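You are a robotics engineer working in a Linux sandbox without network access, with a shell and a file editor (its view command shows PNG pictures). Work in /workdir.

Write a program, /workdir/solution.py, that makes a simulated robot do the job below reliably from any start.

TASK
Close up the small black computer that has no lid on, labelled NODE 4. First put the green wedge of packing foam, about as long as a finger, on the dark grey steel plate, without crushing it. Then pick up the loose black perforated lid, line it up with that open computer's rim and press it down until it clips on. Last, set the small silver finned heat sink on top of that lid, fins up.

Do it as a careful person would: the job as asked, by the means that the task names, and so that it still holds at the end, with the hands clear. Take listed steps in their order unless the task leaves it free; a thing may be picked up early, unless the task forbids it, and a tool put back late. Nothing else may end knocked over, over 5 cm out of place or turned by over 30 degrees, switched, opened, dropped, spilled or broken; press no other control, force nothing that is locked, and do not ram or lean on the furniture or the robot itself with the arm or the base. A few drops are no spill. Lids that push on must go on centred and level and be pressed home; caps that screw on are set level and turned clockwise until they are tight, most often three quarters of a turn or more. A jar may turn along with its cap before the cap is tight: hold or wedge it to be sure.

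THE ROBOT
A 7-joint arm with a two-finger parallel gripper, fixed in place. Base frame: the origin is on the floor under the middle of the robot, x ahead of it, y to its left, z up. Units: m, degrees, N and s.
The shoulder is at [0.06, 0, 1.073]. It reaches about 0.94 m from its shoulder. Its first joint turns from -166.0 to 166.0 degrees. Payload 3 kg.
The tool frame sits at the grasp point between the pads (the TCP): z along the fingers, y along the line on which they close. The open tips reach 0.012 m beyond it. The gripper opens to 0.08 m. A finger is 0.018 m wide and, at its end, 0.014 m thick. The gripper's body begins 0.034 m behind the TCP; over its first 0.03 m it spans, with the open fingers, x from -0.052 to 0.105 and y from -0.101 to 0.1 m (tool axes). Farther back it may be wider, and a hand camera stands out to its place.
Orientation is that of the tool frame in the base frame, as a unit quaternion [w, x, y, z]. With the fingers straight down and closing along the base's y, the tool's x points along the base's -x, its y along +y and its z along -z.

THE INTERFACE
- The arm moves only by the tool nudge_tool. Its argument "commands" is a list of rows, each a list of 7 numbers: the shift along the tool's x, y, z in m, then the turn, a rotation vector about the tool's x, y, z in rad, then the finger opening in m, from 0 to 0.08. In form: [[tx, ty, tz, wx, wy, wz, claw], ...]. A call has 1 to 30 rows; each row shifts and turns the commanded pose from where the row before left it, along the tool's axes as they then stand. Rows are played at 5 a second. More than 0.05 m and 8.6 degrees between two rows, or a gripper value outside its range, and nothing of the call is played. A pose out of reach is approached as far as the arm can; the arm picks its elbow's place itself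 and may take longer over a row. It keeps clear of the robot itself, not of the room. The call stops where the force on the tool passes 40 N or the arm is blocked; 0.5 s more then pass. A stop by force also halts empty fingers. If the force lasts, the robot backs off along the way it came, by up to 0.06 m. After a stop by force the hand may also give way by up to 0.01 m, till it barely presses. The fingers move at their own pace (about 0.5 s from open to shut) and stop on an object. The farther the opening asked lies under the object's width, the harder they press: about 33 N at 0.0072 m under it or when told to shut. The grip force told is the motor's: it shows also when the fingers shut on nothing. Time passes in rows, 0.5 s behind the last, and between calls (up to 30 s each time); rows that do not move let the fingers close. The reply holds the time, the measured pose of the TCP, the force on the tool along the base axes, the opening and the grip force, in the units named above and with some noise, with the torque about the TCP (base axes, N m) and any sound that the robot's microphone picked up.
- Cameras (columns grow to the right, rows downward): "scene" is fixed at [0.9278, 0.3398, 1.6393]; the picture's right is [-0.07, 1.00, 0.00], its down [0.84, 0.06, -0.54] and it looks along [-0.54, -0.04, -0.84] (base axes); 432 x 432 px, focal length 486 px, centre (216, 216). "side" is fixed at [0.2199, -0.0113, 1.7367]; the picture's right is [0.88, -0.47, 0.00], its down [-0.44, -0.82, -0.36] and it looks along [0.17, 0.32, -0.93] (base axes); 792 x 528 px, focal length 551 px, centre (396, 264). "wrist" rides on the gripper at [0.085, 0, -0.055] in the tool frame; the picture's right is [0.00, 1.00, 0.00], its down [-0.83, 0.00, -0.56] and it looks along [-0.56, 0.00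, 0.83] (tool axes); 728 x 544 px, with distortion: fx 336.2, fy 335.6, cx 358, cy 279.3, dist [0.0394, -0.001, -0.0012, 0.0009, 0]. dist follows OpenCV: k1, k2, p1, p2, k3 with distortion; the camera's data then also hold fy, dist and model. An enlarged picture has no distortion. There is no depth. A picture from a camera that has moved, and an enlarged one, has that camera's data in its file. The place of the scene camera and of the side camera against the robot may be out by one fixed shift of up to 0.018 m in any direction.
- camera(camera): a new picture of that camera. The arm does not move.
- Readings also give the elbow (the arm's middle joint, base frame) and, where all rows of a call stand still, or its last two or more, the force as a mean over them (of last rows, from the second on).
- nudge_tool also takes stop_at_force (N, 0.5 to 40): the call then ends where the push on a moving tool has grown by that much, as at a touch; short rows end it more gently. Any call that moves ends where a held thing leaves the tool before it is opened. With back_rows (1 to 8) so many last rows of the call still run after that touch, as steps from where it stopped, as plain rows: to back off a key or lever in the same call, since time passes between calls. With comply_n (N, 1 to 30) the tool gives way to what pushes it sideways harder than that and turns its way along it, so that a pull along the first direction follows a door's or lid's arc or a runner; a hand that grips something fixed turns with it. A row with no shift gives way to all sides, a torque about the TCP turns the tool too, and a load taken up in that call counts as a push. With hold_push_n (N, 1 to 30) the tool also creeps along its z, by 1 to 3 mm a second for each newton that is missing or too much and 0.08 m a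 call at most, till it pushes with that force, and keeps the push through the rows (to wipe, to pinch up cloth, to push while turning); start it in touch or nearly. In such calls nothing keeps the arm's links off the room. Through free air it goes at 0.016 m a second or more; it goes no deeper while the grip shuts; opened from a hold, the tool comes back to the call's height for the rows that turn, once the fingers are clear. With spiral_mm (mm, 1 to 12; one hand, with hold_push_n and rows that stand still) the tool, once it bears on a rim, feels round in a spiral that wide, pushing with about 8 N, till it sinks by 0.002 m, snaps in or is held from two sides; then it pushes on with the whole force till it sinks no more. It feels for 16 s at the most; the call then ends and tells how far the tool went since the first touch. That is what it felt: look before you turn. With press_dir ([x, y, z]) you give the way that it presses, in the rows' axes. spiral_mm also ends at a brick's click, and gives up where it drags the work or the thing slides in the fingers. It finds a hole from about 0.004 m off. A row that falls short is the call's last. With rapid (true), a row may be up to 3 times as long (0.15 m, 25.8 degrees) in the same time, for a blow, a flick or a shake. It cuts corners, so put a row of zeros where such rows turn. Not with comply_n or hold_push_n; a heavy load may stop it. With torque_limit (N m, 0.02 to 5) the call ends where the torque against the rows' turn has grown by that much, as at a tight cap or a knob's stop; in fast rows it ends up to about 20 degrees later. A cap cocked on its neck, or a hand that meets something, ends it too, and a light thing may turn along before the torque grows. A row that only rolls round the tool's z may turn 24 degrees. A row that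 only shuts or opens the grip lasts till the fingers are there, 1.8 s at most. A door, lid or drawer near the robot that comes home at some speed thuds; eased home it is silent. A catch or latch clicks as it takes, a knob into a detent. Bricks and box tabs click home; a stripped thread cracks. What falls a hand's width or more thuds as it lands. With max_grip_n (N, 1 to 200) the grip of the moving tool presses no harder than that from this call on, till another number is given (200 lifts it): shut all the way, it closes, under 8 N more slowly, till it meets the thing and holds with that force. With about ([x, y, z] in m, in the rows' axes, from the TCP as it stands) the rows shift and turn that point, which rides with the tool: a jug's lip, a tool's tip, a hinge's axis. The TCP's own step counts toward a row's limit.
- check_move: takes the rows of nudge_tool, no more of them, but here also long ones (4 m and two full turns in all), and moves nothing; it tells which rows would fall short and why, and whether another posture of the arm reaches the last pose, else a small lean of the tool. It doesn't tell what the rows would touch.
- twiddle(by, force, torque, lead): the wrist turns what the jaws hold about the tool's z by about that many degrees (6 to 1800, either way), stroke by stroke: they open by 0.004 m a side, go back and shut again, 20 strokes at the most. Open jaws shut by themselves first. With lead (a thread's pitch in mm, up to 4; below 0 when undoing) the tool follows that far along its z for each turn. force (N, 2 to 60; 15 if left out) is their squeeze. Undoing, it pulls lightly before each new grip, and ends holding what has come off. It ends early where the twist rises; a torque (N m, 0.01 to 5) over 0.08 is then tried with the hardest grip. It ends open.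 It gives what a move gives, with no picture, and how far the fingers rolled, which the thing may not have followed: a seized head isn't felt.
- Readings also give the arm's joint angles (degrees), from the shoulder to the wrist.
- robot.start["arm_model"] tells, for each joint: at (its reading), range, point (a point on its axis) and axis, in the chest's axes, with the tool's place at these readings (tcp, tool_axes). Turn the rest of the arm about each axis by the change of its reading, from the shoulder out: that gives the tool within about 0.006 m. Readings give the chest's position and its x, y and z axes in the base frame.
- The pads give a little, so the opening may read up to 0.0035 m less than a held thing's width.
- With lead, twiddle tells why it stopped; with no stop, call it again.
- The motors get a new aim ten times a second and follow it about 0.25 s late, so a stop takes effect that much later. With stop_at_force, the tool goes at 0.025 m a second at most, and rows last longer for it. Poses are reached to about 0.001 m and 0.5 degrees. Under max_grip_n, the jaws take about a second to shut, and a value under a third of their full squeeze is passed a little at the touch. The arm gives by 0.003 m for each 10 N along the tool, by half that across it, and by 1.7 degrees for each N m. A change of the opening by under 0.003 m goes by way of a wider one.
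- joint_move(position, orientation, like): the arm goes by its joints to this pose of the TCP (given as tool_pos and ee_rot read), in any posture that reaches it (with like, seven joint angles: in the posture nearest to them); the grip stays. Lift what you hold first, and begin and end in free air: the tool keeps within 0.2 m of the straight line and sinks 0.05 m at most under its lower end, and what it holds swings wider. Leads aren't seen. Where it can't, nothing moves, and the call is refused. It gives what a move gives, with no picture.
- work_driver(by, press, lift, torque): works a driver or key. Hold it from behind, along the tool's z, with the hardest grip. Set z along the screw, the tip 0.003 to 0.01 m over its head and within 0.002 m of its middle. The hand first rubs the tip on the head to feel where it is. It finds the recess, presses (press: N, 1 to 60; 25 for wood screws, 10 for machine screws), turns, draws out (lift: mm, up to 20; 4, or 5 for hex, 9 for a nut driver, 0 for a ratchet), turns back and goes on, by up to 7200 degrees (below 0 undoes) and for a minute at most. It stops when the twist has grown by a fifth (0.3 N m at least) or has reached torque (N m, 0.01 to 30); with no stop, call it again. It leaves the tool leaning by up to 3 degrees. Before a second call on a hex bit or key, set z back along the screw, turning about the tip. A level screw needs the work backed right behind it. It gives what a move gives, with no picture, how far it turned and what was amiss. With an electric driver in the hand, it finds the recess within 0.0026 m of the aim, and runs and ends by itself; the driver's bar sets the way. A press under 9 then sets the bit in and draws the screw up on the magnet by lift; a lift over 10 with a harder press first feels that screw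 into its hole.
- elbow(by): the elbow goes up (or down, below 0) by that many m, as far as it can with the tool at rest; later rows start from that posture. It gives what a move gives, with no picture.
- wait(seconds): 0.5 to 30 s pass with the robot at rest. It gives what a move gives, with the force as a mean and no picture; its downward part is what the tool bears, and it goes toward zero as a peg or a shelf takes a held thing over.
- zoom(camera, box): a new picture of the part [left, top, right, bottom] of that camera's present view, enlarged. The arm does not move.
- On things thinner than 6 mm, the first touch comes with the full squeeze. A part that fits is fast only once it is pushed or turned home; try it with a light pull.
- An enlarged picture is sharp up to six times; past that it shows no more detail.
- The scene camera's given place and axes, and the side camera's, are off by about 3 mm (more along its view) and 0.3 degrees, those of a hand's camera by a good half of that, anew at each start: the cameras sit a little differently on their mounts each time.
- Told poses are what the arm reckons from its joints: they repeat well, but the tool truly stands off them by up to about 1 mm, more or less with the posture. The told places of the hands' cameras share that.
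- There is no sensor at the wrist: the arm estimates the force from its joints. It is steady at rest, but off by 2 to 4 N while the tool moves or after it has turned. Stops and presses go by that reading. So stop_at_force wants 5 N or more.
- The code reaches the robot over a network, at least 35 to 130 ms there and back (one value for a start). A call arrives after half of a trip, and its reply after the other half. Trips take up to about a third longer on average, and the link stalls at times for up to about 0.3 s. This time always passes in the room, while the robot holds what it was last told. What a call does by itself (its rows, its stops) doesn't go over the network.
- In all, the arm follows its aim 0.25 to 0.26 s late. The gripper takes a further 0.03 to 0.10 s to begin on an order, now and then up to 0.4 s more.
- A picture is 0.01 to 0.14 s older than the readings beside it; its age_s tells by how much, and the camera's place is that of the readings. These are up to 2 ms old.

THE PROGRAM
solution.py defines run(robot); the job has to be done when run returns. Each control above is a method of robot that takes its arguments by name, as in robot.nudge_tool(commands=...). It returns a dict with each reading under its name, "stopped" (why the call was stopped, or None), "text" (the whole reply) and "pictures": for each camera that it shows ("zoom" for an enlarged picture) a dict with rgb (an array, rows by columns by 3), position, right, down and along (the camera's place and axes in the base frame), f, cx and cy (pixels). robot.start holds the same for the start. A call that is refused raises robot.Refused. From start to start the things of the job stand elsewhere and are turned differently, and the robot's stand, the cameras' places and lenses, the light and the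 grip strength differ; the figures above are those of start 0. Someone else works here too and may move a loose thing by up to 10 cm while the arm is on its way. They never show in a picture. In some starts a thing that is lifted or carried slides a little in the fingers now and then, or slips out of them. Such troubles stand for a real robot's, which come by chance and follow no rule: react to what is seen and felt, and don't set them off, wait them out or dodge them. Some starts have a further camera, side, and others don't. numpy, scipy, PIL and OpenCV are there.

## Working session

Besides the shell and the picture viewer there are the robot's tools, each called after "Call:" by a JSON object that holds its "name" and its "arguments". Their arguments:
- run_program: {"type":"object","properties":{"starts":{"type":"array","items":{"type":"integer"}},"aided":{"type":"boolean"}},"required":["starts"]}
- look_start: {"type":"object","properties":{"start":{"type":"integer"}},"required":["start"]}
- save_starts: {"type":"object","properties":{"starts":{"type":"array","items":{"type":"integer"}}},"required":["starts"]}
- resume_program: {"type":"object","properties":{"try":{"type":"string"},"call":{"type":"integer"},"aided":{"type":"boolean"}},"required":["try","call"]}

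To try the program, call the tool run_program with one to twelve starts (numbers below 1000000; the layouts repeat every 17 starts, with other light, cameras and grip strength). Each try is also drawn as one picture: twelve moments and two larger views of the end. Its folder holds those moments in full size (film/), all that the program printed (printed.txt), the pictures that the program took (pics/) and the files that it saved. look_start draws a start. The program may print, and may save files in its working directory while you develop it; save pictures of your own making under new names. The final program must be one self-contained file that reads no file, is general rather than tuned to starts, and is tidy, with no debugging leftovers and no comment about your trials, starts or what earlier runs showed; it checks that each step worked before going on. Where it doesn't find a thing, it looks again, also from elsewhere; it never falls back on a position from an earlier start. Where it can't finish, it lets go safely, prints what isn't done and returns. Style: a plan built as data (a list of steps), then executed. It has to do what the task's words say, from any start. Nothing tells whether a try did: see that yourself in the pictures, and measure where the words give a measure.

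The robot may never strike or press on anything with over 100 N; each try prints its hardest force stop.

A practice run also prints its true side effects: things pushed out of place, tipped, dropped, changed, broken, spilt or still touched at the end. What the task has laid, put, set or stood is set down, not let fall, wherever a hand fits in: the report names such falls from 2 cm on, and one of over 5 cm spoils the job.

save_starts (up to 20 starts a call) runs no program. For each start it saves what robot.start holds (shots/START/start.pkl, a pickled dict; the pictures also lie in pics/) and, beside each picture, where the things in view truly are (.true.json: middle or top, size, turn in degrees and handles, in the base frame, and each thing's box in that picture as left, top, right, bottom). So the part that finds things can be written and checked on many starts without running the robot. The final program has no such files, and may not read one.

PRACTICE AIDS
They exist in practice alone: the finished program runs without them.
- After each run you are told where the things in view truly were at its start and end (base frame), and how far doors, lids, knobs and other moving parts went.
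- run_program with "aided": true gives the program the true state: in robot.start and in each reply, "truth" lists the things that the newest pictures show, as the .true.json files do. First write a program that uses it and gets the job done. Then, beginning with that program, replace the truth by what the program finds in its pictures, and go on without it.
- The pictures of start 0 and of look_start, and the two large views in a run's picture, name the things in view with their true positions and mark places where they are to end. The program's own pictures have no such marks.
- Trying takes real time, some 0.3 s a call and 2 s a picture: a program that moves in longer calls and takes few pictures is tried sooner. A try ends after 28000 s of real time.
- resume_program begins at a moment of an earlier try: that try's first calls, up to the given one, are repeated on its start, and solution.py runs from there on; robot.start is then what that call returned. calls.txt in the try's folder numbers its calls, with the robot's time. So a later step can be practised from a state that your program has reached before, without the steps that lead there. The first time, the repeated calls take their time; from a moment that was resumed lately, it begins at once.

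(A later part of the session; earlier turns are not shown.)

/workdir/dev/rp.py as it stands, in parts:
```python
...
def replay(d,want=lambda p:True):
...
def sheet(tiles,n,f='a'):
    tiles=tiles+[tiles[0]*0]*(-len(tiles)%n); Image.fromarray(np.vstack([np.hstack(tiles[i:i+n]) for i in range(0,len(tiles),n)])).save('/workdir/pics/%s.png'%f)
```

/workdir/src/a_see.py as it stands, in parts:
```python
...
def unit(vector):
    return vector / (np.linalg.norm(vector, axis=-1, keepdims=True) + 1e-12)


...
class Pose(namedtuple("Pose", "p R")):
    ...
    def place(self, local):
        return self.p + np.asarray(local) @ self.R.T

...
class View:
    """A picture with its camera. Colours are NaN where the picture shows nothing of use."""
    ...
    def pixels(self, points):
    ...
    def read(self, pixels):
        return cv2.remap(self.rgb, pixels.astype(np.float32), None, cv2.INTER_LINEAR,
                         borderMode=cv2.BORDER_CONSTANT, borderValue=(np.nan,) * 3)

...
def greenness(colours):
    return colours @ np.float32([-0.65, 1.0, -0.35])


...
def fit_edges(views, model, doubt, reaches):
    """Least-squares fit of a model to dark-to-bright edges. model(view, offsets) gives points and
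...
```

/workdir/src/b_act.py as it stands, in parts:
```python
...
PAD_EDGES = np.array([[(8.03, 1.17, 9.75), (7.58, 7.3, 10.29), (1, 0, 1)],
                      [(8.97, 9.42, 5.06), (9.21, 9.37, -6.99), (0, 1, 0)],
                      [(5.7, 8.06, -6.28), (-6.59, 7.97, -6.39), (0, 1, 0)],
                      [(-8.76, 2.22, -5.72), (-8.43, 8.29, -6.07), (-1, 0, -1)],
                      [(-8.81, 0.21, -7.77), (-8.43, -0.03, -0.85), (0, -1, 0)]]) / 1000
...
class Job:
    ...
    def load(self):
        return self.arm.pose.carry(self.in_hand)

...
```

Call:
{"name": "run_program", "arguments": {"starts": [0,1,2,3,4,5,8,9], "aided": true}}

```text
start 0: the program ran to its end; ended at 143 s after 109 calls; force stops 1, the hardest at 40 N; side effects: none; picture: runs/016_start0/film.png
truly, at the start (base frame, m): foam wedge middle [0.696, 0.34, 0.835], turned -91.0 degrees; steel plate middle [0.358, 0.086, 0.782], turned 50.0 degrees; studded computer middle [0.71, 0.333, 0.817], turned 87.0 degrees; heat sink middle [0.399, 0.565, 0.785], turned -3.0 degrees; black computer lid middle [0.43, 0.3, 0.782], turned -90.0 degrees
truly, at the end (base frame, m): foam wedge middle [0.359, 0.075, 0.794], turned -162.0 degrees; steel plate middle [0.358, 0.086, 0.782], turned 50.0 degrees; studded computer middle [0.71, 0.332, 0.817], turned 87.0 degrees; heat sink middle [0.71, 0.332, 0.838], turned -2.0 degrees; black computer lid middle [0.71, 0.332, 0.831], turned -93.0 degrees; router power plug middle [0.672, 0.41, 0.813], turned -92.0 degrees; mini router middle [0.711, 0.427, 0.817], turned -92.0 degrees; adapter lead plug middle [0.751, 0.296, 0.813], turned 87.0 degrees
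truly, parts that move: node 3 power button slides from 0 (shut) to 1 (open) mm: -0 at the start, -0 to -0 on the way, -0 at the end; node 2 cooling fan turns from 0 (shut) to 360 (open) degrees: -0 at the start, -0 to -0 on the way, -0 at the end; node 4 power button slides from 0 (shut) to 1 (open) mm: -0 at the start, -0 to -0 on the way, -0 at the end; router reset button slides from 0 (shut) to 1 (open) mm: -0 at the start, -0 to -0 on the way, -0 at the end
Setback while trying to put the foam wedge on the steel plate: the foam wedge is no longer in the fingers
Setback while trying to put the foam wedge on the steel plate: the fingers lost their hold on the foam wedge
Setback while trying to set the heat sink on the lid, fins up: the fingers lost their hold on the heat sink
Done: the wedge is on the plate, the lid is clipped on and the heat sink stands on it.
clock 140.1 calls 107 bench 0.7788 lens [ 1.0497 -0.2854 -2.3578]

start 1: the program ran to its end; ended at 156 s after 105 calls; force stops 1, the hardest at 40 N; side effects: none; picture: runs/016_start1/film.png
truly, at the start (base frame, m): foam wedge middle [0.696, 0.34, 0.835], turned -91.0 degrees; steel plate middle [0.384, 0.023, 0.782], turned -177.0 degrees; studded computer middle [0.71, 0.333, 0.817], turned 87.0 degrees; heat sink middle [0.543, 0.328, 0.785], turned 105.0 degrees; black computer lid middle [0.43, 0.3, 0.782], turned -90.0 degrees
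truly, at the end (base frame, m): foam wedge middle [0.387, 0.018, 0.794], turned 150.0 degrees; steel plate middle [0.384, 0.023, 0.782], turned -177.0 degrees; studded computer middle [0.71, 0.333, 0.817], turned 88.0 degrees; heat sink middle [0.543, 0.328, 0.785], turned 105.0 degrees; black computer lid middle [0.43, 0.3, 0.782], turned -90.0 degrees; router power plug middle [0.672, 0.409, 0.813], turned -92.0 degrees; mini router middle [0.711, 0.427, 0.817], turned -92.0 degrees; adapter lead plug middle [0.751, 0.296, 0.813], turned 88.0 degrees
truly, parts that move: node 4 power button slides from 0 (shut) to 1 (open) mm: -0 at the start, -0 to -0 on the way, -0 at the end; node 3 power button slides from 0 (shut) to 1 (open) mm: -0 at the start, -0 to -0 on the way, -0 at the end; node 2 cooling fan turns from 0 (shut) to 360 (open) degrees: -0 at the start, -0 to -0 on the way, -0 at the end; router reset button slides from 0 (shut) to 1 (open) mm: -0 at the start, -0 to -0 on the way, -0 at the end
Setback while trying to put the foam wedge on the steel plate: the fingers lost their hold on the foam wedge
Setback while trying to put the foam wedge on the steel plate: the fingers lost their hold on the foam wedge
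Setback while trying to put the foam wedge on the steel plate: the fingers lost their hold on the foam wedge
Setback while trying to put the foam wedge on the steel plate: the foam wedge is no longer in the fingers
Setback while trying to put the foam wedge on the steel plate: the fingers lost their hold on the foam wedge
Setback while trying to put the foam wedge on the steel plate: the foam wedge did not come along
Setback while trying to put the foam wedge on the steel plate: the fingers lost their hold on the foam wedge
Setback while trying to put the foam wedge on the steel plate: the foam wedge is not to be seen on the plate
Not done: put the foam wedge on the steel plate; clip the lid onto the open computer; see that the lid is on; set the heat sink on the lid, fins up; take the hand away.
clock 150.2 calls 103 bench 0.7805 lens [-0.4431  1.8914  0.0534]

start 2: the program ran to its end; ended at 442 s after 277 calls; force stops 0; side effects: foam wedge was dropped, not set down; foam wedge was let fall 8 cm into its place; picture: runs/016_start2/film.png
truly, at the start (base frame, m): foam wedge middle [0.746, 0.34, 0.835], turned -91.0 degrees; steel plate middle [0.359, -0.049, 0.782], turned -48.0 degrees; studded computer middle [0.76, 0.333, 0.817], turned 87.0 degrees; heat sink middle [0.5, 0.204, 0.785], turned 157.0 degrees; black computer lid middle [0.48, 0.3, 0.782], turned -90.0 degrees; router power plug middle [0.722, 0.409, 0.813], turned -92.0 degrees
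truly, at the end (base frame, m): foam wedge middle [0.366, -0.053, 0.794], turned 162.0 degrees; steel plate middle [0.359, -0.049, 0.782], turned -48.0 degrees; studded computer middle [0.76, 0.333, 0.817], turned 87.0 degrees; heat sink middle [0.5, 0.204, 0.785], turned 157.0 degrees; black computer lid middle [0.48, 0.3, 0.782], turned -90.0 degrees; router power plug middle [0.722, 0.409, 0.813], turned -92.0 degrees
truly, parts that move: node 2 cooling fan turns from 0 (shut) to 360 (open) degrees: -0 at the start, -0 to -0 on the way, -0 at the end; node 4 power button slides from 0 (shut) to 1 (open) mm: -0 at the start, -0 to -0 on the way, -0 at the end; router reset button slides from 0 (shut) to 1 (open) mm: -0 at the start, -0 to -0 on the way, -0 at the end; node 3 power button slides from 0 (shut) to 1 (open) mm: -0 at the start, -0 to -0 on the way, -0 at the end
Setback while trying to measure the bench: the wrist camera does not make out the finger pads
Setback while trying to measure the bench: the wrist camera does not make out the finger pads
Setback while trying to put the foam wedge on the steel plate: the fingers lost their hold on the foam wedge
Setback while trying to put the foam wedge on the steel plate: the foam wedge is no longer in the fingers
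Setback while trying to put the foam wedge on the steel plate: the foam wedge does not stay where it was seen
Setback while trying to put the foam wedge on the steel plate: the foam wedge does not stay where it was seen
Setback while trying to put the foam wedge on the steel plate: the foam wedge does not stay where it was seen
Setback while trying to put the foam wedge on the steel plate: the foam wedge does not stay where it was seen
Setback while trying to put the foam wedge on the steel plate: the foam wedge does not stay where it was seen
Setback while trying to put the foam wedge on the steel plate: the foam wedge does not stay where it was seen
Not done: put the foam wedge on the steel plate; clip the lid onto the open computer; see that the lid is on; set the heat sink on the lid, fins up; take the hand away.
clock 439.2 calls 275 bench 0.7788 lens [ 0.2512 -1.1189 -0.7414]

start 3: the program ran to its end; ended at 177 s after 144 calls; force stops 0; side effects: none; picture: runs/016_start3/film.png
truly, at the start (base frame, m): foam wedge middle [0.746, 0.34, 0.835], turned -91.0 degrees; steel plate middle [0.668, -0.116, 0.782], turned -106.0 degrees; studded computer middle [0.76, 0.333, 0.817], turned 87.0 degrees; heat sink middle [0.544, 0.454, 0.785], turned -164.0 degrees; black computer lid middle [0.48, 0.3, 0.782], turned -90.0 degrees; router power plug middle [0.722, 0.41, 0.813], turned -92.0 degrees
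truly, at the end (base frame, m): foam wedge middle [0.672, -0.122, 0.794], turned -140.0 degrees; steel plate middle [0.668, -0.116, 0.782], turned -106.0 degrees; studded computer middle [0.76, 0.333, 0.817], turned 88.0 degrees; heat sink middle [0.76, 0.331, 0.838], turned 178.0 degrees; black computer lid middle [0.76, 0.333, 0.83], turned -92.0 degrees; router power plug middle [0.722, 0.41, 0.813], turned -92.0 degrees
truly, parts that move: node 4 power button slides from 0 (shut) to 1 (open) mm: -0 at the start, -0 to -0 on the way, -0 at the end; router reset button slides from 0 (shut) to 1 (open) mm: -0 at the start, -0 to -0 on the way, -0 at the end; node 2 cooling fan turns from 0 (shut) to 360 (open) degrees: -0 at the start, -0 to -0 on the way, -0 at the end; node 3 power button slides from 0 (shut) to 1 (open) mm: -0 at the start, -0 to -0 on the way, -0 at the end; test key slides from 0 (shut) to 2 (open) mm: -0 at the start, -0 to -0 on the way, -0 at the end; power strip switch turns from -11 (shut) to 11 (open) degrees: -11 at the start, -11 to -11 on the way, -11 at the end
Setback while trying to put the foam wedge on the steel plate: the foam wedge is no longer in the fingers
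Setback while trying to put the foam wedge on the steel plate: the foam wedge did not come along
Setback while trying to put the foam wedge on the steel plate: the foam wedge did not come along
Done: the wedge is on the plate, the lid is clipped on and the heat sink stands on it.
clock 173.7 calls 142 bench 0.7770 lens [-0.1846 -0.6034  2.1905]

start 4: the program ran to its end; ended at 117 s after 81 calls; force stops 0; side effects: none; picture: runs/016_start4/film.png
truly, at the start (base frame, m): foam wedge middle [0.534, 0.591, 0.835], turned -46.0 degrees; steel plate middle [0.684, 0.171, 0.782], turned -30.0 degrees; studded computer middle [0.549, 0.596, 0.817], turned 132.0 degrees; heat sink middle [0.254, 0.702, 0.785], turned 111.0 degrees; black computer lid middle [0.375, 0.375, 0.782], turned -45.0 degrees
truly, at the end (base frame, m): foam wedge middle [0.683, 0.181, 0.794], turned -63.0 degrees; steel plate middle [0.684, 0.171, 0.782], turned -30.0 degrees; studded computer middle [0.55, 0.597, 0.817], turned 132.0 degrees; heat sink middle [0.552, 0.594, 0.838], turned -137.0 degrees; black computer lid middle [0.55, 0.597, 0.831], turned -48.0 degrees; router power plug middle [0.469, 0.624, 0.813], turned -47.0 degrees; mini router middle [0.484, 0.664, 0.817], turned -47.0 degrees
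truly, parts that move: node 2 cooling fan turns from 0 (shut) to 360 (open) degrees: -0 at the start, -0 to -0 on the way, -0 at the end; node 3 power button slides from 0 (shut) to 1 (open) mm: -0 at the start, -0 to -0 on the way, -0 at the end; router reset button slides from 0 (shut) to 1 (open) mm: -0 at the start, -0 to -0 on the way, -0 at the end; node 4 power button slides from 0 (shut) to 1 (open) mm: -0 at the start, -0 to -0 on the way, -0 at the end
Setback while trying to put the foam wedge on the steel plate: the fingers lost their hold on the foam wedge
Setback while trying to set the heat sink on the lid, fins up: the lid is not to be seen flush on the computer
Done: the wedge is on the plate, the lid is clipped on and the heat sink stands on it.
clock 114.6 calls 79 bench 0.7810 lens [ 1.3481 -2.0077 -3.1221]

start 5: the program ran to its end; ended at 238 s after 190 calls; force stops 1, the hardest at 40 N; side effects: none; picture: runs/016_start5/film.png
truly, at the start (base frame, m): foam wedge middle [0.796, 0.14, 0.835], turned -91.0 degrees; steel plate middle [0.528, -0.33, 0.782], turned 46.0 degrees; studded computer middle [0.81, 0.133, 0.817], turned 87.0 degrees; heat sink middle [0.436, 0.379, 0.785], turned -73.0 degrees; black computer lid middle [0.53, 0.1, 0.782], turned -90.0 degrees; router power plug middle [0.772, 0.209, 0.813], turned -92.0 degrees; thin foam sliver middle [0.67, 0.485, 0.781], turned -90.0 degrees
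truly, at the end (base frame, m): foam wedge middle [0.534, -0.335, 0.794], turned -167.0 degrees; steel plate middle [0.528, -0.33, 0.782], turned 46.0 degrees; studded computer middle [0.81, 0.133, 0.817], turned 87.0 degrees; heat sink middle [0.81, 0.129, 0.838], turned -4.0 degrees; black computer lid middle [0.81, 0.133, 0.831], turned -93.0 degrees; router power plug middle [0.773, 0.209, 0.813], turned -92.0 degrees; mini router middle [0.811, 0.227, 0.817], turned -92.0 degrees
truly, parts that move: node 2 cooling fan turns from 0 (shut) to 360 (open) degrees: -0 at the start, -0 to -0 on the way, -0 at the end; node 4 power button slides from 0 (shut) to 1 (open) mm: -0 at the start, -0 to -0 on the way, -0 at the end; router reset button slides from 0 (shut) to 1 (open) mm: -0 at the start, -0 to -0 on the way, -0 at the end; node 3 power button slides from 0 (shut) to 1 (open) mm: -0 at the start, -0 to -0 on the way, -0 at the end
Setback while trying to put the foam wedge on the steel plate: the foam wedge is no longer in the fingers
Setback while trying to put the foam wedge on the steel plate: the fingers lost their hold on the foam wedge
Setback while trying to put the foam wedge on the steel plate: the fingers lost their hold on the foam wedge
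Setback while trying to put the foam wedge on the steel plate: the foam wedge is no longer in the fingers
Setback while trying to put the foam wedge on the steel plate: the fingers lost their hold on the foam wedge
Setback while trying to put the foam wedge on the steel plate: the foam wedge did not come along
Setback while trying to put the foam wedge on the steel plate: the foam wedge did not come along
Setback while trying to set the heat sink on the lid, fins up: the fingers lost their hold on the heat sink
Done: the wedge is on the plate, the lid is clipped on and the heat sink stands on it.
clock 235.0 calls 188 bench 0.7810 lens [ 0.9884  0.0131 -1.5813]

start 8: the program ran to its end; ended at 502 s after 320 calls; force stops 0; side effects: foam wedge was let fall 3 cm into its place; picture: runs/016_start8/film.png
truly, at the start (base frame, m): foam wedge middle [0.39, -0.696, 0.835], turned 179.0 degrees; steel plate middle [0.151, -0.26, 0.782], turned -87.0 degrees; studded computer middle [0.383, -0.71, 0.817], turned -3.0 degrees; heat sink middle [0.289, -0.546, 0.785], turned -177.0 degrees; black computer lid middle [0.35, -0.43, 0.782], turned -180.0 degrees; router power plug middle [0.46, -0.672, 0.813], turned 178.0 degrees; router reset button middle [0.447, -0.718, 0.819], slid to -0.0 (shut 0.0, open 0.001); mini router middle [0.477, -0.711, 0.817], turned 178.0 degrees; node 3 power button middle [0.518, -0.7, 0.82], slid to -0.0 (shut 0.0, open 0.001); adapter lead plug middle [0.346, -0.751, 0.813], turned -3.0 degrees; black computer lid middle [0.565, -0.72, 0.831], turned -2.0 degrees; studded computer middle [0.565, -0.72, 0.817], turned -2.0 degrees
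truly, at the end (base frame, m): foam wedge middle [0.145, -0.279, 0.794], turned 67.0 degrees; steel plate middle [0.151, -0.26, 0.782], turned -86.0 degrees; studded computer middle [0.383, -0.71, 0.817], turned -3.0 degrees; heat sink middle [0.289, -0.546, 0.785], turned -177.0 degrees; black computer lid middle [0.35, -0.43, 0.782], turned -180.0 degrees; router power plug middle [0.46, -0.672, 0.813], turned 178.0 degrees
truly, parts that move: router reset button slides from 0 (shut) to 1 (open) mm: -0 at the start, -0 to -0 on the way, -0 at the end; node 3 power button slides from 0 (shut) to 1 (open) mm: -0 at the start, -0 to -0 on the way, -0 at the end; node 2 cooling fan turns from 0 (shut) to 360 (open) degrees: -0 at the start, -0 to -0 on the way, -0 at the end; node 4 power button slides from 0 (shut) to 1 (open) mm: -0 at the start, -0 to -0 on the way, -0 at the end
Setback while trying to put the foam wedge on the steel plate: the foam wedge is no longer in the fingers
Setback while trying to put the foam wedge on the steel plate: the foam wedge does not stay where it was seen
Setback while trying to put the foam wedge on the steel plate: the foam wedge does not stay where it was seen
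Setback while trying to put the foam wedge on the steel plate: the foam wedge does not stay where it was seen
Setback while trying to put the foam wedge on the steel plate: the foam wedge does not stay where it was seen
Setback while trying to put the foam wedge on the steel plate: the foam wedge does not stay where it was seen
Setback while trying to put the foam wedge on the steel plate: the foam wedge does not stay where it was seen
Setback while trying to put the foam wedge on the steel plate: the foam wedge does not stay where it was seen
Not done: put the foam wedge on the steel plate; clip the lid onto the open computer; see that the lid is on; set the heat sink on the lid, fins up; take the hand away.
clock 499.2 calls 318 bench 0.7811 lens [-0.3006  2.2469  2.4689]

start 9: the program ran to its end; ended at 170 s after 119 calls; force stops 0; side effects: foam wedge tipped; picture: runs/016_start9/film.png
truly, at the start (base frame, m): foam wedge middle [0.803, -0.252, 0.835], turned -136.0 degrees; steel plate middle [0.423, -0.208, 0.782], turned -110.0 degrees; studded computer middle [0.808, -0.267, 0.817], turned 42.0 degrees; heat sink middle [0.854, 0.146, 0.785], turned -64.0 degrees; black computer lid middle [0.587, -0.092, 0.782], turned -135.0 degrees
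truly, at the end (base frame, m): foam wedge middle [0.796, -0.266, 0.83], turned -164.0 degrees; steel plate middle [0.423, -0.208, 0.782], turned -110.0 degrees; studded computer middle [0.807, -0.266, 0.817], turned 42.0 degrees; heat sink middle [0.854, 0.146, 0.785], turned -64.0 degrees; black computer lid middle [0.587, -0.092, 0.782], turned -135.0 degrees
truly, parts that move: node 4 power button slides from 0 (shut) to 1 (open) mm: -0 at the start, -0 to -0 on the way, -0 at the end; node 2 cooling fan turns from 0 (shut) to 360 (open) degrees: -0 at the start, -0 to -0 on the way, -0 at the end; router reset button slides from 0 (shut) to 1 (open) mm: -0 at the start, -0 to -0 on the way, -0 at the end; node 3 power button slides from 0 (shut) to 1 (open) mm: -0 at the start, -0 to -0 on the way, -0 at the end
Setback while trying to put the foam wedge on the steel plate: the foam wedge did not come along
Setback while trying to put the foam wedge on the steel plate: the fingers lost their hold on the foam wedge
Setback while trying to put the foam wedge on the steel plate: the fingers missed the foam wedge
Setback while trying to put the foam wedge on the steel plate: the fingers missed the foam wedge
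Setback while trying to put the foam wedge on the steel plate: the fingers lost their hold on the foam wedge
Setback while trying to put the foam wedge on the steel plate: the fingers lost their hold on the foam wedge
Setback while trying to put the foam wedge on the steel plate: the fingers lost their hold on the foam wedge
Setback while trying to put the foam wedge on the steel plate: the fingers missed the foam wedge
Not done: put the foam wedge on the steel plate; clip the lid onto the open computer; see that the lid is on; set the heat sink on the lid, fins up; take the hand away.
clock 166.8 calls 117 bench 0.7812 lens [ 1.6673 -1.3895 -0.6599]
```

```bash
cd /workdir && cat > dev/lg <<'E'
#!/bin/bash
# dev/lg run from to  : compact log lines
grep -v -e "camera {'camera': 'wrist'}$" -e '^spot ' /workdir/runs/$1/log.txt | awk '/^search foam/{l=$0;n++;next} {if(n==1)print l; n=0; print}' | sed -e 's/ q \[[^]]*\]//; s/Pose//; s/ t[0-9.]*$//; s/nudge //; s/{.stop_at_force.: 6}/S6/; s/l; the commanded pose is now the measured one/LEFT/; s/ the row.s line, as far along as the tool got/TOUCH/; s/camera {.camera.: //; s/, /,/g; s/  */ /g' | cut -c1-170 | sed -n "${2:-1},${3:-\$}p"
E
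chmod +x dev/lg; dev/lg 016_start2 20 75; echo; dev/lg 016_start9 12 45
```

```text
 #19 19.2 14 [0.7527,0.3371,0.9292] F [1.0,-0.2,1.9] w 0.08 0.1 
search open computer -> [0.5337,([0.7601 0.3332 0.8137] yaw -92.4 tilt 0.0)]
 #21 20.6 2 [0.7604,0.3339,0.924] F [0.3,-0.5,1.4] w 0.08 0.0 
 #23 21.9 3 [0.7604,0.3329,0.889] F [-0.9,-1.0,1.8] w 0.08 0.0 
search open computer -> [0.5850,([0.7599 0.3324 0.816 ] yaw 87.5 tilt 0.0)]
refine -> [0.6275,([0.7604 0.3322 0.8165] yaw 87.2 tilt 0.0)]
== pick_wedge
 #25 23.3 2 [0.7606,0.3313,0.918] F [-0.7,-1.8,1.5] w 0.08 0.0 
measure_wedge -> ([0.7433 0.3336 0.8339] yaw 122.0 tilt 16.4)
 #27 26.0 6 [0.7431,0.3338,0.8813] F [0.4,0.1,1.8] w 0.08 0.0 
measure_wedge -> ([0.7447 0.3319 0.8384] yaw 121.4 tilt 2.6)
 #29 27.8 2 [0.7449,0.3314,0.8818] F [-0.3,0.2,2.4] w 0.08 0.1 
 #30 29.0 2 [0.7449,0.3314,0.8818] F [-0.3,0.2,2.5] w 0.042 0.1 
 #31 32.2 13 S6 [0.7448,0.3316,0.8475] F [0.5,-1.0,-0.7] w 0.042 0.1 
 #32 34.8 4 {'max_grip_n': 12} [0.7448,0.3317,0.8476] F [0.8,-0.5,-0.7] w 0.0201 4.0 W=[0.746,0.34,0.835,-92.0,12.0]
 #33 36.2 3 [0.7446,0.3321,0.8695] F [1.2,-0.6,-1.6] w 0.0196 1.9 LEFT W=[0.746,0.34,0.857,-92.0,13.0]
!! Setback('the fingers lost their hold on the foam wedge')
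== recover
search foam wedge -> [0.6613,([0.7443 0.3322 0.857 ] yaw 126.0 tilt 10.8)]
 #35 37.5 2 [0.7444,0.3319,0.8747] F [-0.3,-2.9,-0.2] w 0.0196 2.2 W=[0.746,0.34,0.862,-92.0,13.0]
== lay_wedge
 #36 39.7 8 [0.5712,0.3412,0.8361] F [0.0,-0.8,-1.1] w 0.0196 1.9 W=[0.573,0.35,0.823,-92.0,12.0]
 #37 'scene'} W=[0.573,0.349,0.823,-92.0,12.0]
 #38 46.2 26 [0.3539,-0.0447,0.847] F [-0.4,-0.9,-2.3] w 0.0196 2.3 W=[0.354,-0.052,0.834,101.0,12.0]
 #39 'wrist'} W=[0.355,-0.052,0.834,101.0,12.0]
search steel plate -> [0.4708,([ 0.3592 -0.0499 0.7813] yaw -48.6 tilt 0.0)]
 #40 49.9 14 [0.354,-0.0452,0.9072] F [1.2,-1.1,-1.3] w 0.0196 2.0 W=[0.362,-0.045,0.894,-170.0,12.0]
search steel plate -> [0.7375,([ 0.3592 -0.0472 0.7813] yaw -48.0 tilt 0.0)]
search foam wedge -> [0.1900,([ 0.3576 -0.041 0.8904] yaw 47.1 tilt 9.5)]
!! Setback('the foam wedge is no longer in the fingers')
== recover
search foam wedge -> [0.1932,([ 0.354 -0.0463 0.8933] yaw 30.7 tilt 6.3)]
 #44 51.7 2 [0.354,-0.0452,0.907] F [1.4,-0.4,-1.3] w 0.0347 0.1 thud W=[0.366,-0.053,0.794,162.0,0.0]
== pick_wedge
 #45 52.7 2 [0.3539,-0.045,0.8793] F [0.0,-0.8,-2.7] w 0.0798 0.0 
measure_wedge -> ([ 0.3649 -0.043 0.7838] yaw 14.6 tilt 3.5)
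 #47 55.4 6 [0.3655,-0.0427,0.824] F [-0.6,-0.8,-2.3] w 0.0798 0.1 
measure_wedge -> ([ 0.3555 -0.048 0.7856] yaw 20.4 tilt 75.9)
 #49 57.3 2 [0.3555,-0.0484,0.8382] F [0.3,0.5,-2.0] w 0.0798 0.1 
measure_wedge -> None
 #51 59.3 3 [0.3554,-0.0483,0.879] F [-0.2,1.6,-2.4] w 0.0798 0.1 
measure_wedge -> None
 #53 63.7 14 [0.3549,-0.0475,0.8942] F [2.3,-1.0,-1.9] w 0.0798 0.1 
measure_wedge -> ([ 0.3589 -0.0463 0.7915] yaw 14.7 tilt 1.0)
 #55 68.2 15 [0.3588,-0.0474,0.8311] F [0.4,0.3,-0.8] w 0.0798 0.1 
measure_wedge -> None
 #57 70.0 3 [0.3589,-0.0463,0.8791] F [0.1,1.8,-1.6] w 0.0798 0.0 
measure_wedge -> None
 #59 74.3 14 [0.3587,-0.0462,0.8948] F [0.0,-0.9,-0.2] w 0.0798 0.1 
measure_wedge -> ([ 0.3586 -0.0467 0.792 ] yaw 15.3 tilt 0.3)
 #61 78.5 14 [0.3592,-0.0469,0.8311] F [-0.1,-0.4,-1.9] w 0.0798 0.0 
measure_wedge -> None
 #63 80.6 3 [0.3583,-0.0474,0.8792] F [-0.7,-0.3,-1.3] w 0.0798 0.0 
measure_wedge -> None
 #65 84.8 14 [0.3589,-0.0464,0.8932] F [1.6,0.2,-1.4] w 0.0798 0.0 
measure_wedge -> ([ 0.3582 -0.0466 0.7922] yaw 14.9 tilt 2.6)

search open computer -> [0.7106,([ 0.8083 -0.2668 0.8174] yaw 43.0 tilt 0.0)]
refine -> [0.7206,([ 0.8087 -0.2669 0.8177] yaw 42.5 tilt 0.0)]
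== pick_wedge
 #13 15.1 2 [0.8086,-0.2675,0.9189] F [-0.1,-0.8,0.9] w 0.08 0.1 
measure_wedge -> ([ 0.8012 -0.2515 0.8344] yaw 74.5 tilt 14.2)
 #15 17.6 6 [0.8014,-0.2513,0.8773] F [-0.5,-1.6,2.1] w 0.08 0.0 
measure_wedge -> ([ 0.7975 -0.2548 0.8389] yaw 77.1 tilt 2.9)
 #17 19.2 2 [0.7972,-0.2548,0.8763] F [0.7,-1.5,2.9] w 0.08 0.0 
 #18 20.4 2 [0.7972,-0.2548,0.8764] F [-0.1,-1.0,2.7] w 0.0421 0.1 
 #19 23.2 11 S6 [0.7975,-0.2553,0.8467] F [0.6,-0.7,-2.4] w 0.0421 0.0 
 #20 26.2 4 {'max_grip_n': 12} [0.7976,-0.2553,0.8472] F [0.9,-1.1,-2.6] w 0.0306 0.0 LEFT W=[0.804,-0.251,0.835,-136.0,13.0]
 #21 27.5 4 {'max_grip_n': 12} [0.7977,-0.2551,0.8472] F [0.7,-1.2,-1.6] w 0.0177 9.0 W=[0.804,-0.252,0.836,-136.0,10.0]
 #22 29.2 3 [0.7975,-0.2552,0.8711] F [-0.3,-1.1,-2.6] w 0.0147 5.1 W=[0.805,-0.252,0.859,-136.0,9.0] C=[0.808,-0.266,0.817,43.0,0.0]
search foam wedge -> [0.4858,([ 0.7932 -0.2622 0.8636] yaw 71.0 tilt 23.0)]
!! Setback('the foam wedge did not come along')
== recover
search foam wedge -> [0.4451,([ 0.7948 -0.2569 0.8601] yaw 71.8 tilt 10.2)]
 #25 30.8 2 [0.7975,-0.2552,0.8711] F [-0.6,-1.2,-2.8] w 0.0299 0.1 W=[0.807,-0.251,0.835,-134.0,9.0]
== pick_wedge
 #26 31.9 3 [0.7976,-0.2544,0.9181] F [0.3,0.1,-3.1] w 0.0798 0.1 W=[0.807,-0.252,0.835,-134.0,9.0]
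measure_wedge -> ([ 0.8002 -0.2564 0.8405] yaw 79.8 tilt 10.8)
 #28 33.8 3 [0.7998,-0.257,0.8839] F [0.6,-1.1,-1.0] w 0.0798 0.1 
measure_wedge -> ([ 0.8009 -0.2541 0.8357] yaw 81.0 tilt 4.6)
 #30 35.5 2 [0.8009,-0.2533,0.884] F [-0.3,0.2,-1.7] w 0.0798 0.0 
 #31 38.8 2 [0.8009,-0.2534,0.8841] F [-0.1,-1.0,-1.4] w 0.0416 0.1 
 #32 42.3 15 S6 [0.801,-0.2536,0.8433] F [0.2,0.1,0.8] w 0.0416 0.0 
 #33 45.4 4 {'max_grip_n': 12} [0.801,-0.2536,0.8435] F [-0.1,-0.3,0.8] w 0.0214 3.9 LEFT W=[0.807,-0.253,0.835,-132.0,9.0] C=[0.807,-0.266,0.817,43.0,0.0]
 #34 46.9 4 [0.8002,-0.2544,0.8697] F [0.1,1.5,0.1] w 0.0244 0.0 LEFT W=[0.795,-0.265,0.831,-163.0,53.0]
!! Setback('the fingers lost their hold on the foam wedge')
== recover
search foam wedge -> [0.1292,([ 0.8046 -0.2661 0.8625] yaw 75.1 tilt 10.7)]
 #36 48.3 2 [0.8004,-0.2542,0.8699] F [-0.4,1.5,-0.6] w 0.0393 0.1 W=[0.796,-0.266,0.831,-164.0,51.0]
== pick_wedge
 #37 49.5 3 [0.8007,-0.2543,0.9185] F [0.6,0.7,-0.5] w 0.0794 0.1 
```

```bash
cd /workdir && cat > dev/v1.py <<'E'
exec(open('/workdir/dev/rp.py').read())
tiles=[]
for run,ns in (('016_start2',(28,42,50,54)),('016_start9',(16,23,38,40)),('016_start8',(30,40,42,44))):
    for p,v in replay(run,lambda p:p['n'] in ns):
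        im=load(p['file'])['rgb']; c=np.log(v.rgb+8); g=greenness(c)
        G=cv2.applyColorMap(np.uint8(np.clip(np.nan_to_num((g+0.03)/0.25),0,1)*255),cv2.COLORMAP_JET)[...,::-1]
        for x in (im,G):
            x=cv2.resize(np.ascontiguousarray(x),(364,272),interpolation=cv2.INTER_AREA); cv2.putText(x,'%s #%d'%(run[4:],p['n']),(3,12),0,0.45,(255,255,255)); tiles.append(x)
sheet(tiles,4)
E
python3 dev/v1.py; grep -h "40 N\|passed" runs/016_start{0,1,5}/log.txt | cut -c1-200; for s in 0 1 5; do grep -n -B1 "backed\|way it came\|gave way" runs/016_start$s/log.txt | cut -c1-220; done
```

```text
(no output)
```

View /workdir/pics/a.png

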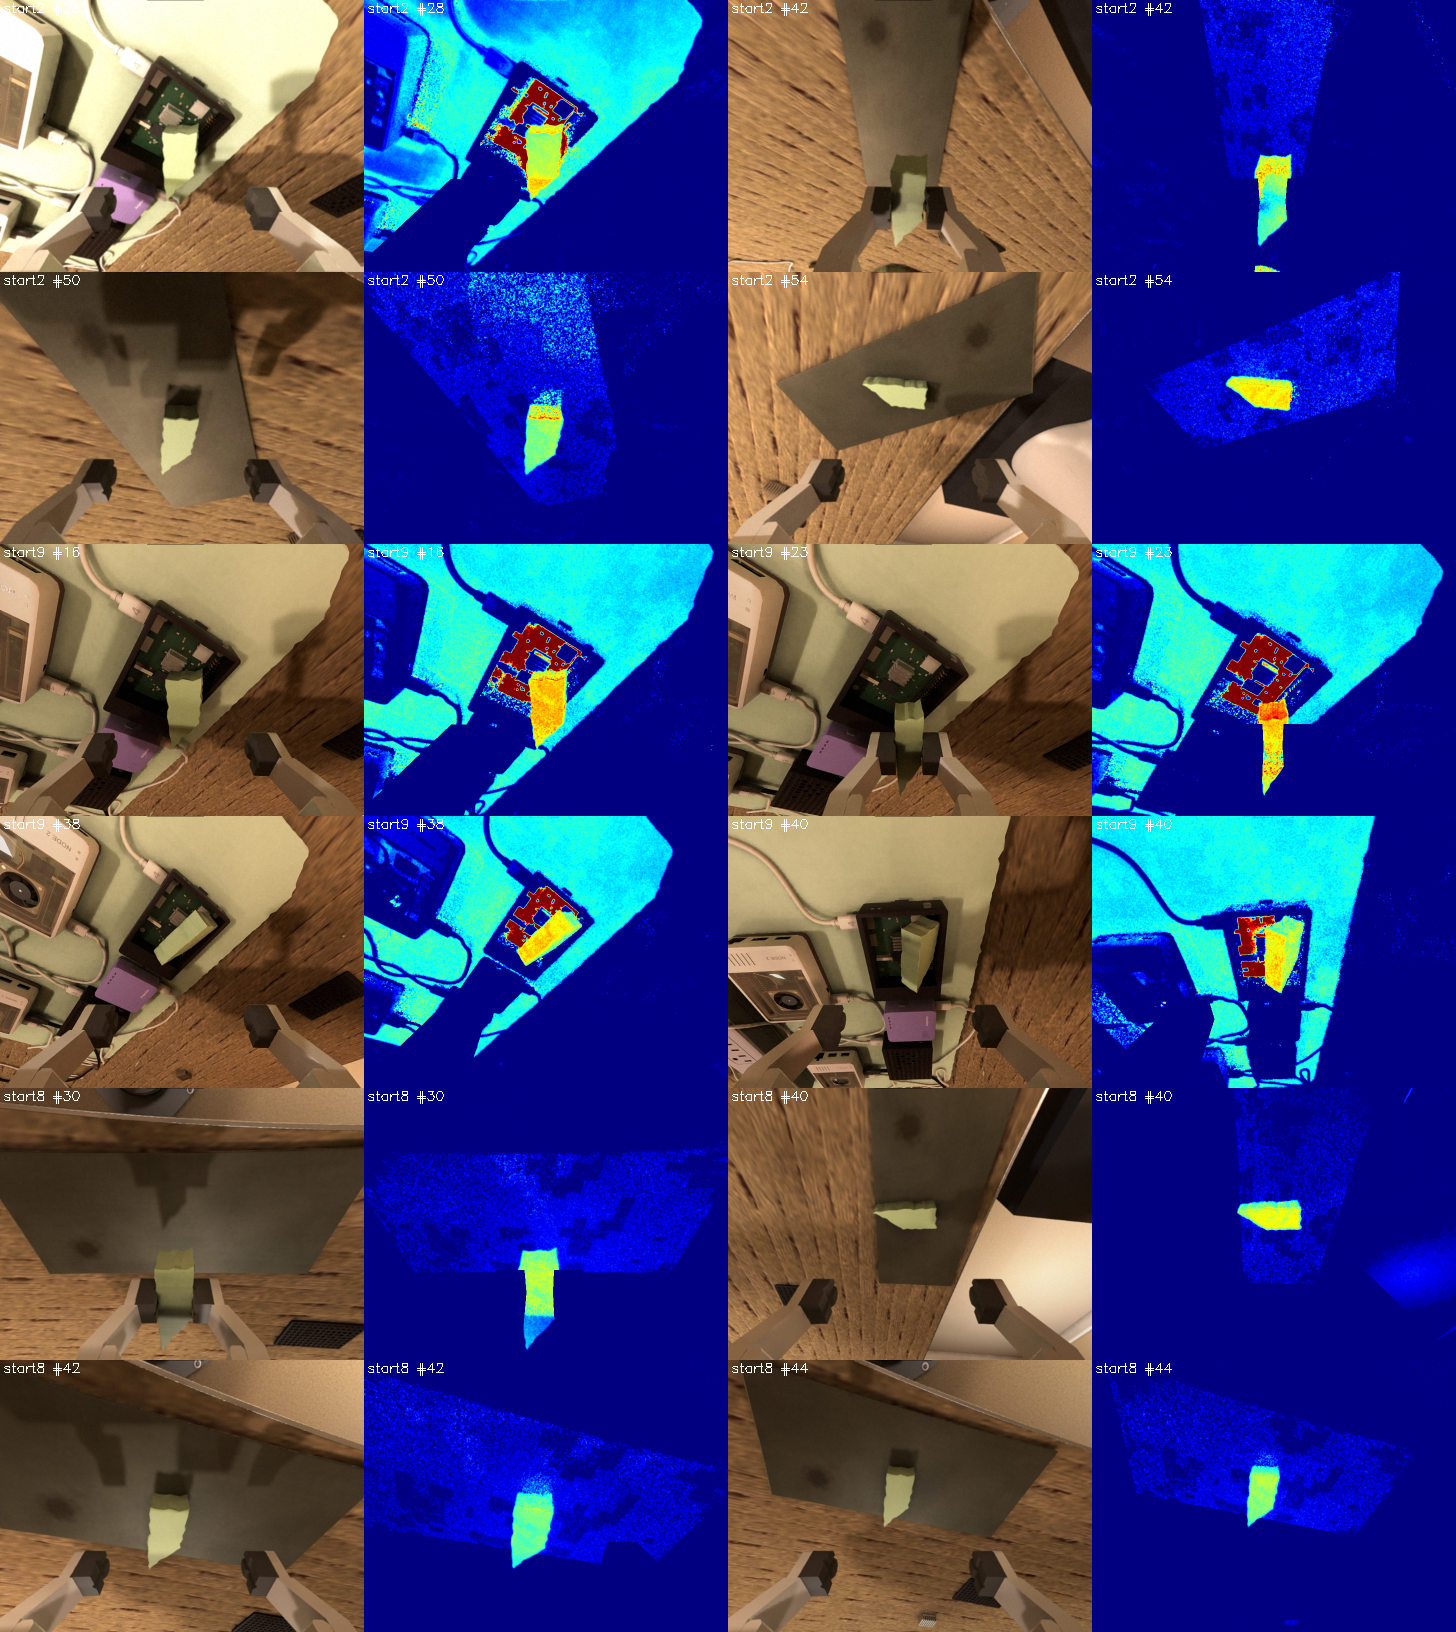

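```bash
cd /workdir && for s in 0 1 5; do echo s$s; dev/lg 016_start$s | grep "TOUCH\|stop" | cut -c1-110; done; grep -h "40" runs/016_start1/calls.txt | head -3 | cut -c1-200; for s in 0 3 4 5; do echo s$s;  dev/lg 016_start$s | grep -A1 "^search closed"; done; for s in 0 1 2 3 4 5 8; do dev/lg 016_start$s | grep "^search steel" | cut -c24-29 | tr '\n' ' '; echo; done
cat > dev/v2.py <<'E'
exec(open('/workdir/dev/rp.py').read())
tiles=[]
for run in sorted(glob.glob('/workdir/runs/016*')):
    run=os.path.basename(run); out=[]
    for p,v in replay(run,lambda p:p['cam']=='wrist' and p['w']>0.079 and p['n']<30):
        v=View(load(p['file'])); tool=p['tool']
        edges = np.concatenate([(PAD_EDGES + np.outer((1, 1, 0), (0, p['w'] / 2, 0))) * (1, side, 1) for side in (1, -1)])
        points = np.linspace(edges[:, 0], edges[:, 1], 8, axis=1).reshape(-1, 3)
        bright = unit(np.repeat(edges[:, 2], 8, axis=0)) @ tool.R.T
        shift, share = fit_edges([v], lambda _, s: (tool.place(points - s), bright, True), (0.003,) * 3, (16, 10, 6, 3))
        out.append('%.2f%s'%(share,np.round(shift*1000,1)))
        if run=='016_start2' and p['n'] in (5,10,15,17):
            im=load(p['file'])['rgb'].copy()
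            for q in v.pixels(tool.place(points-shift)): cv2.circle(im,tuple(np.int32(np.round(q))),1,(255,0,0),-1)
            tiles.append(cv2.resize(im[350:470,140:580],None,fx=2,fy=2))
    print(run,*out[:7])
sheet(tiles,1)
E
python3 dev/v2.py
```

```text
s0
 #60 75.5 8 S6 [0.4303,0.2987,0.7915] F [0.3,0.2,0.8] w 0.0796 0.0 TOUCH 
 #69 86.0 10 S6 [0.7106,0.3312,0.8404] F [-1.2,0.4,1.8] w 0.0659 32.9 TOUCH C=[0.71,0.332,0.817,87.0,0.0] L=[0
 #103 133.5 8 S6 [0.7108,0.3316,0.8512] F [-0.2,-0.8,0.2] w 0.0269 19.1 TOUCH H=[0.71,0.332,0.838,-2.0,0.0]
s1
 #63 91.1 15 S6 [0.4077,0.0721,0.7976] F [0.4,-0.9,4.4] w 0.0417 0.1 TOUCH 
s5
 #119 155.7 8 S6 [0.5291,0.1004,0.7925] F [0.9,1.1,-0.9] w 0.0798 0.1 TOUCH 
 #128 166.5 10 S6 [0.8103,0.1332,0.842] F [1.2,1.8,1.6] w 0.066 23.8 TOUCH L=[0.81,0.133,0.832,-93.0,0.0]
 #184 228.5 9 S6 [0.81,0.1328,0.8494] F [1.6,1.4,0.7] w 0.0273 19.7 TOUCH H=[0.81,0.13,0.839,-4.0,3.0]
40 56.1 s camera
97 140.7 s nudge_tool
s0
search closed computer -> [0.7488,([0.7103 0.3309 0.8165] yaw 87.5 tilt 0.0)]
refine -> [0.8426,([0.71 0.3312 0.8167] yaw 87.5 tilt 0.0)]
--
search closed computer -> [0.6204,([0.7092 0.3309 0.8165] yaw 87.3 tilt 0.0)]
refine -> [0.9420,([0.7098 0.331 0.8167] yaw 87.5 tilt 0.0)]
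s3
search closed computer -> [0.6569,([0.7606 0.3336 0.8171] yaw 87.4 tilt 0.0)]
refine -> [0.8611,([0.7604 0.3335 0.8175] yaw 87.2 tilt 0.0)]
--
search closed computer -> [0.5708,([0.7596 0.3336 0.8171] yaw 87.2 tilt 0.0)]
refine -> [0.9412,([0.7603 0.3332 0.8174] yaw 87.2 tilt 0.0)]
s4
search closed computer -> [0.7254,([0.5491 0.5981 0.8182] yaw 132.7 tilt 0.0)]
refine -> [0.8889,([0.5492 0.5978 0.8186] yaw 132.7 tilt 0.0)]
--
search closed computer -> [0.4537,([0.5496 0.5978 0.8182] yaw 132.6 tilt 0.0)]
refine -> [0.9552,([0.5492 0.5979 0.8185] yaw 132.7 tilt 0.0)]
--
search closed computer -> [0.5356,([0.5497 0.5978 0.8182] yaw 132.7 tilt 0.0)]
refine -> [0.9403,([0.5494 0.5977 0.8184] yaw 132.7 tilt 0.0)]
s5
search closed computer -> [0.6785,([0.8096 0.1326 0.818 ] yaw 87.0 tilt 0.0)]
refine -> [0.8981,([0.8095 0.1327 0.8184] yaw 87.0 tilt 0.0)]
--
search closed computer -> [0.5626,([0.8097 0.1343 0.818 ] yaw 87.9 tilt 0.0)]
refine -> [0.9118,([0.8097 0.1328 0.8184] yaw 87.1 tilt 0.0)]
0.7900 0.7886 0.9378 
0.8500 0.9062 0.9694 
0.4708 0.7375 
0.7046 0.7374 0.8852 
0.7955 0.9418 
0.8688 0.8688 0.8759 0.9856 
0.7928 
016_start0 0.74[ 1.  -0.4 -2.4] 0.79[ 0.9 -0.3 -2.3] 0.78[ 1.1 -0.3 -2.4] 0.91[ 0.3 -0.5 -1.9] 0.93[ 0.5 -0.4 -2.6] 0.81[ 0.7 -0.4 -2.2] 0.93[ 1.  -0.3 -2.4]
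016_start1 0.81[-0.4  1.5  0.2] 0.80[-0.1  1.8  0.3] 0.81[-0.4  2.   0.2] 0.86[0.3 1.4 0.2] 0.91[0.1 1.6 0.6] 0.91[0.2 1.7 0.7] 0.93[-0.3  1.8  0.3]
016_start2 0.71[ 0.4 -0.9 -1. ] 0.69[ 0.5 -1.4 -0.8] 0.69[ 0.2 -1.3 -0.7] 0.62[ 0.2 -1.3 -0.9] 0.70[ 0.3 -1.3 -0.9] 0.70[ 0.3 -1.1 -0.7] 0.74[ 0.4 -1.1 -1.1]
016_start3 0.81[-0.1 -0.6  2.1] 0.80[-0.3 -0.6  1.9] 0.80[-0.1 -0.5  2.2] 0.85[-0.2 -0.4  2.2] 0.94[-0.4 -0.2  2.3] 0.94[-0.3 -0.3  2.3] 0.94[-0.3 -0.4  2.7]
016_start4 0.81[ 1.4 -1.7 -3.3] 0.74[ 1.4 -1.8 -3.5] 0.72[ 1.4 -1.9 -3.1] 0.90[ 1.2 -1.6 -3.7] 0.91[ 1.  -1.6 -3.7] 0.88[ 1.2 -1.2 -3.7] 0.89[ 1.2 -1.4 -3.8]
016_start5 0.71[ 1.1  0.  -1.5] 0.70[ 1.2 -0.1 -1.3] 0.72[ 1.   0.1 -1.6] 0.88[ 0.9  0.1 -1.4] 0.93[ 1.  -0.1 -1.7] 0.85[ 1.3 -0.2 -1.7] 0.93[ 1.2 -0.3 -1.4]
016_start8 0.89[-0.4  2.1  2.6] 0.68[0.1 2.1 2.7] 0.71[-0.4  2.3  2.5] 0.82[-0.2  2.1  2.6] 0.88[-0.2  2.2  2.4] 0.84[-0.2  2.6  2.7] 0.93[-0.2  2.2  2.3]
016_start9 0.88[ 1.5 -1.2 -1. ] 0.78[ 1.7 -1.3 -1. ] 0.76[ 1.7 -1.3 -0.7] 0.93[ 1.9 -1.2 -0.7] 0.90[ 1.6 -1.4 -1. ] 0.81[ 1.6 -1.2 -0.7] 0.93[ 1.8 -1.2 -0.7]
```

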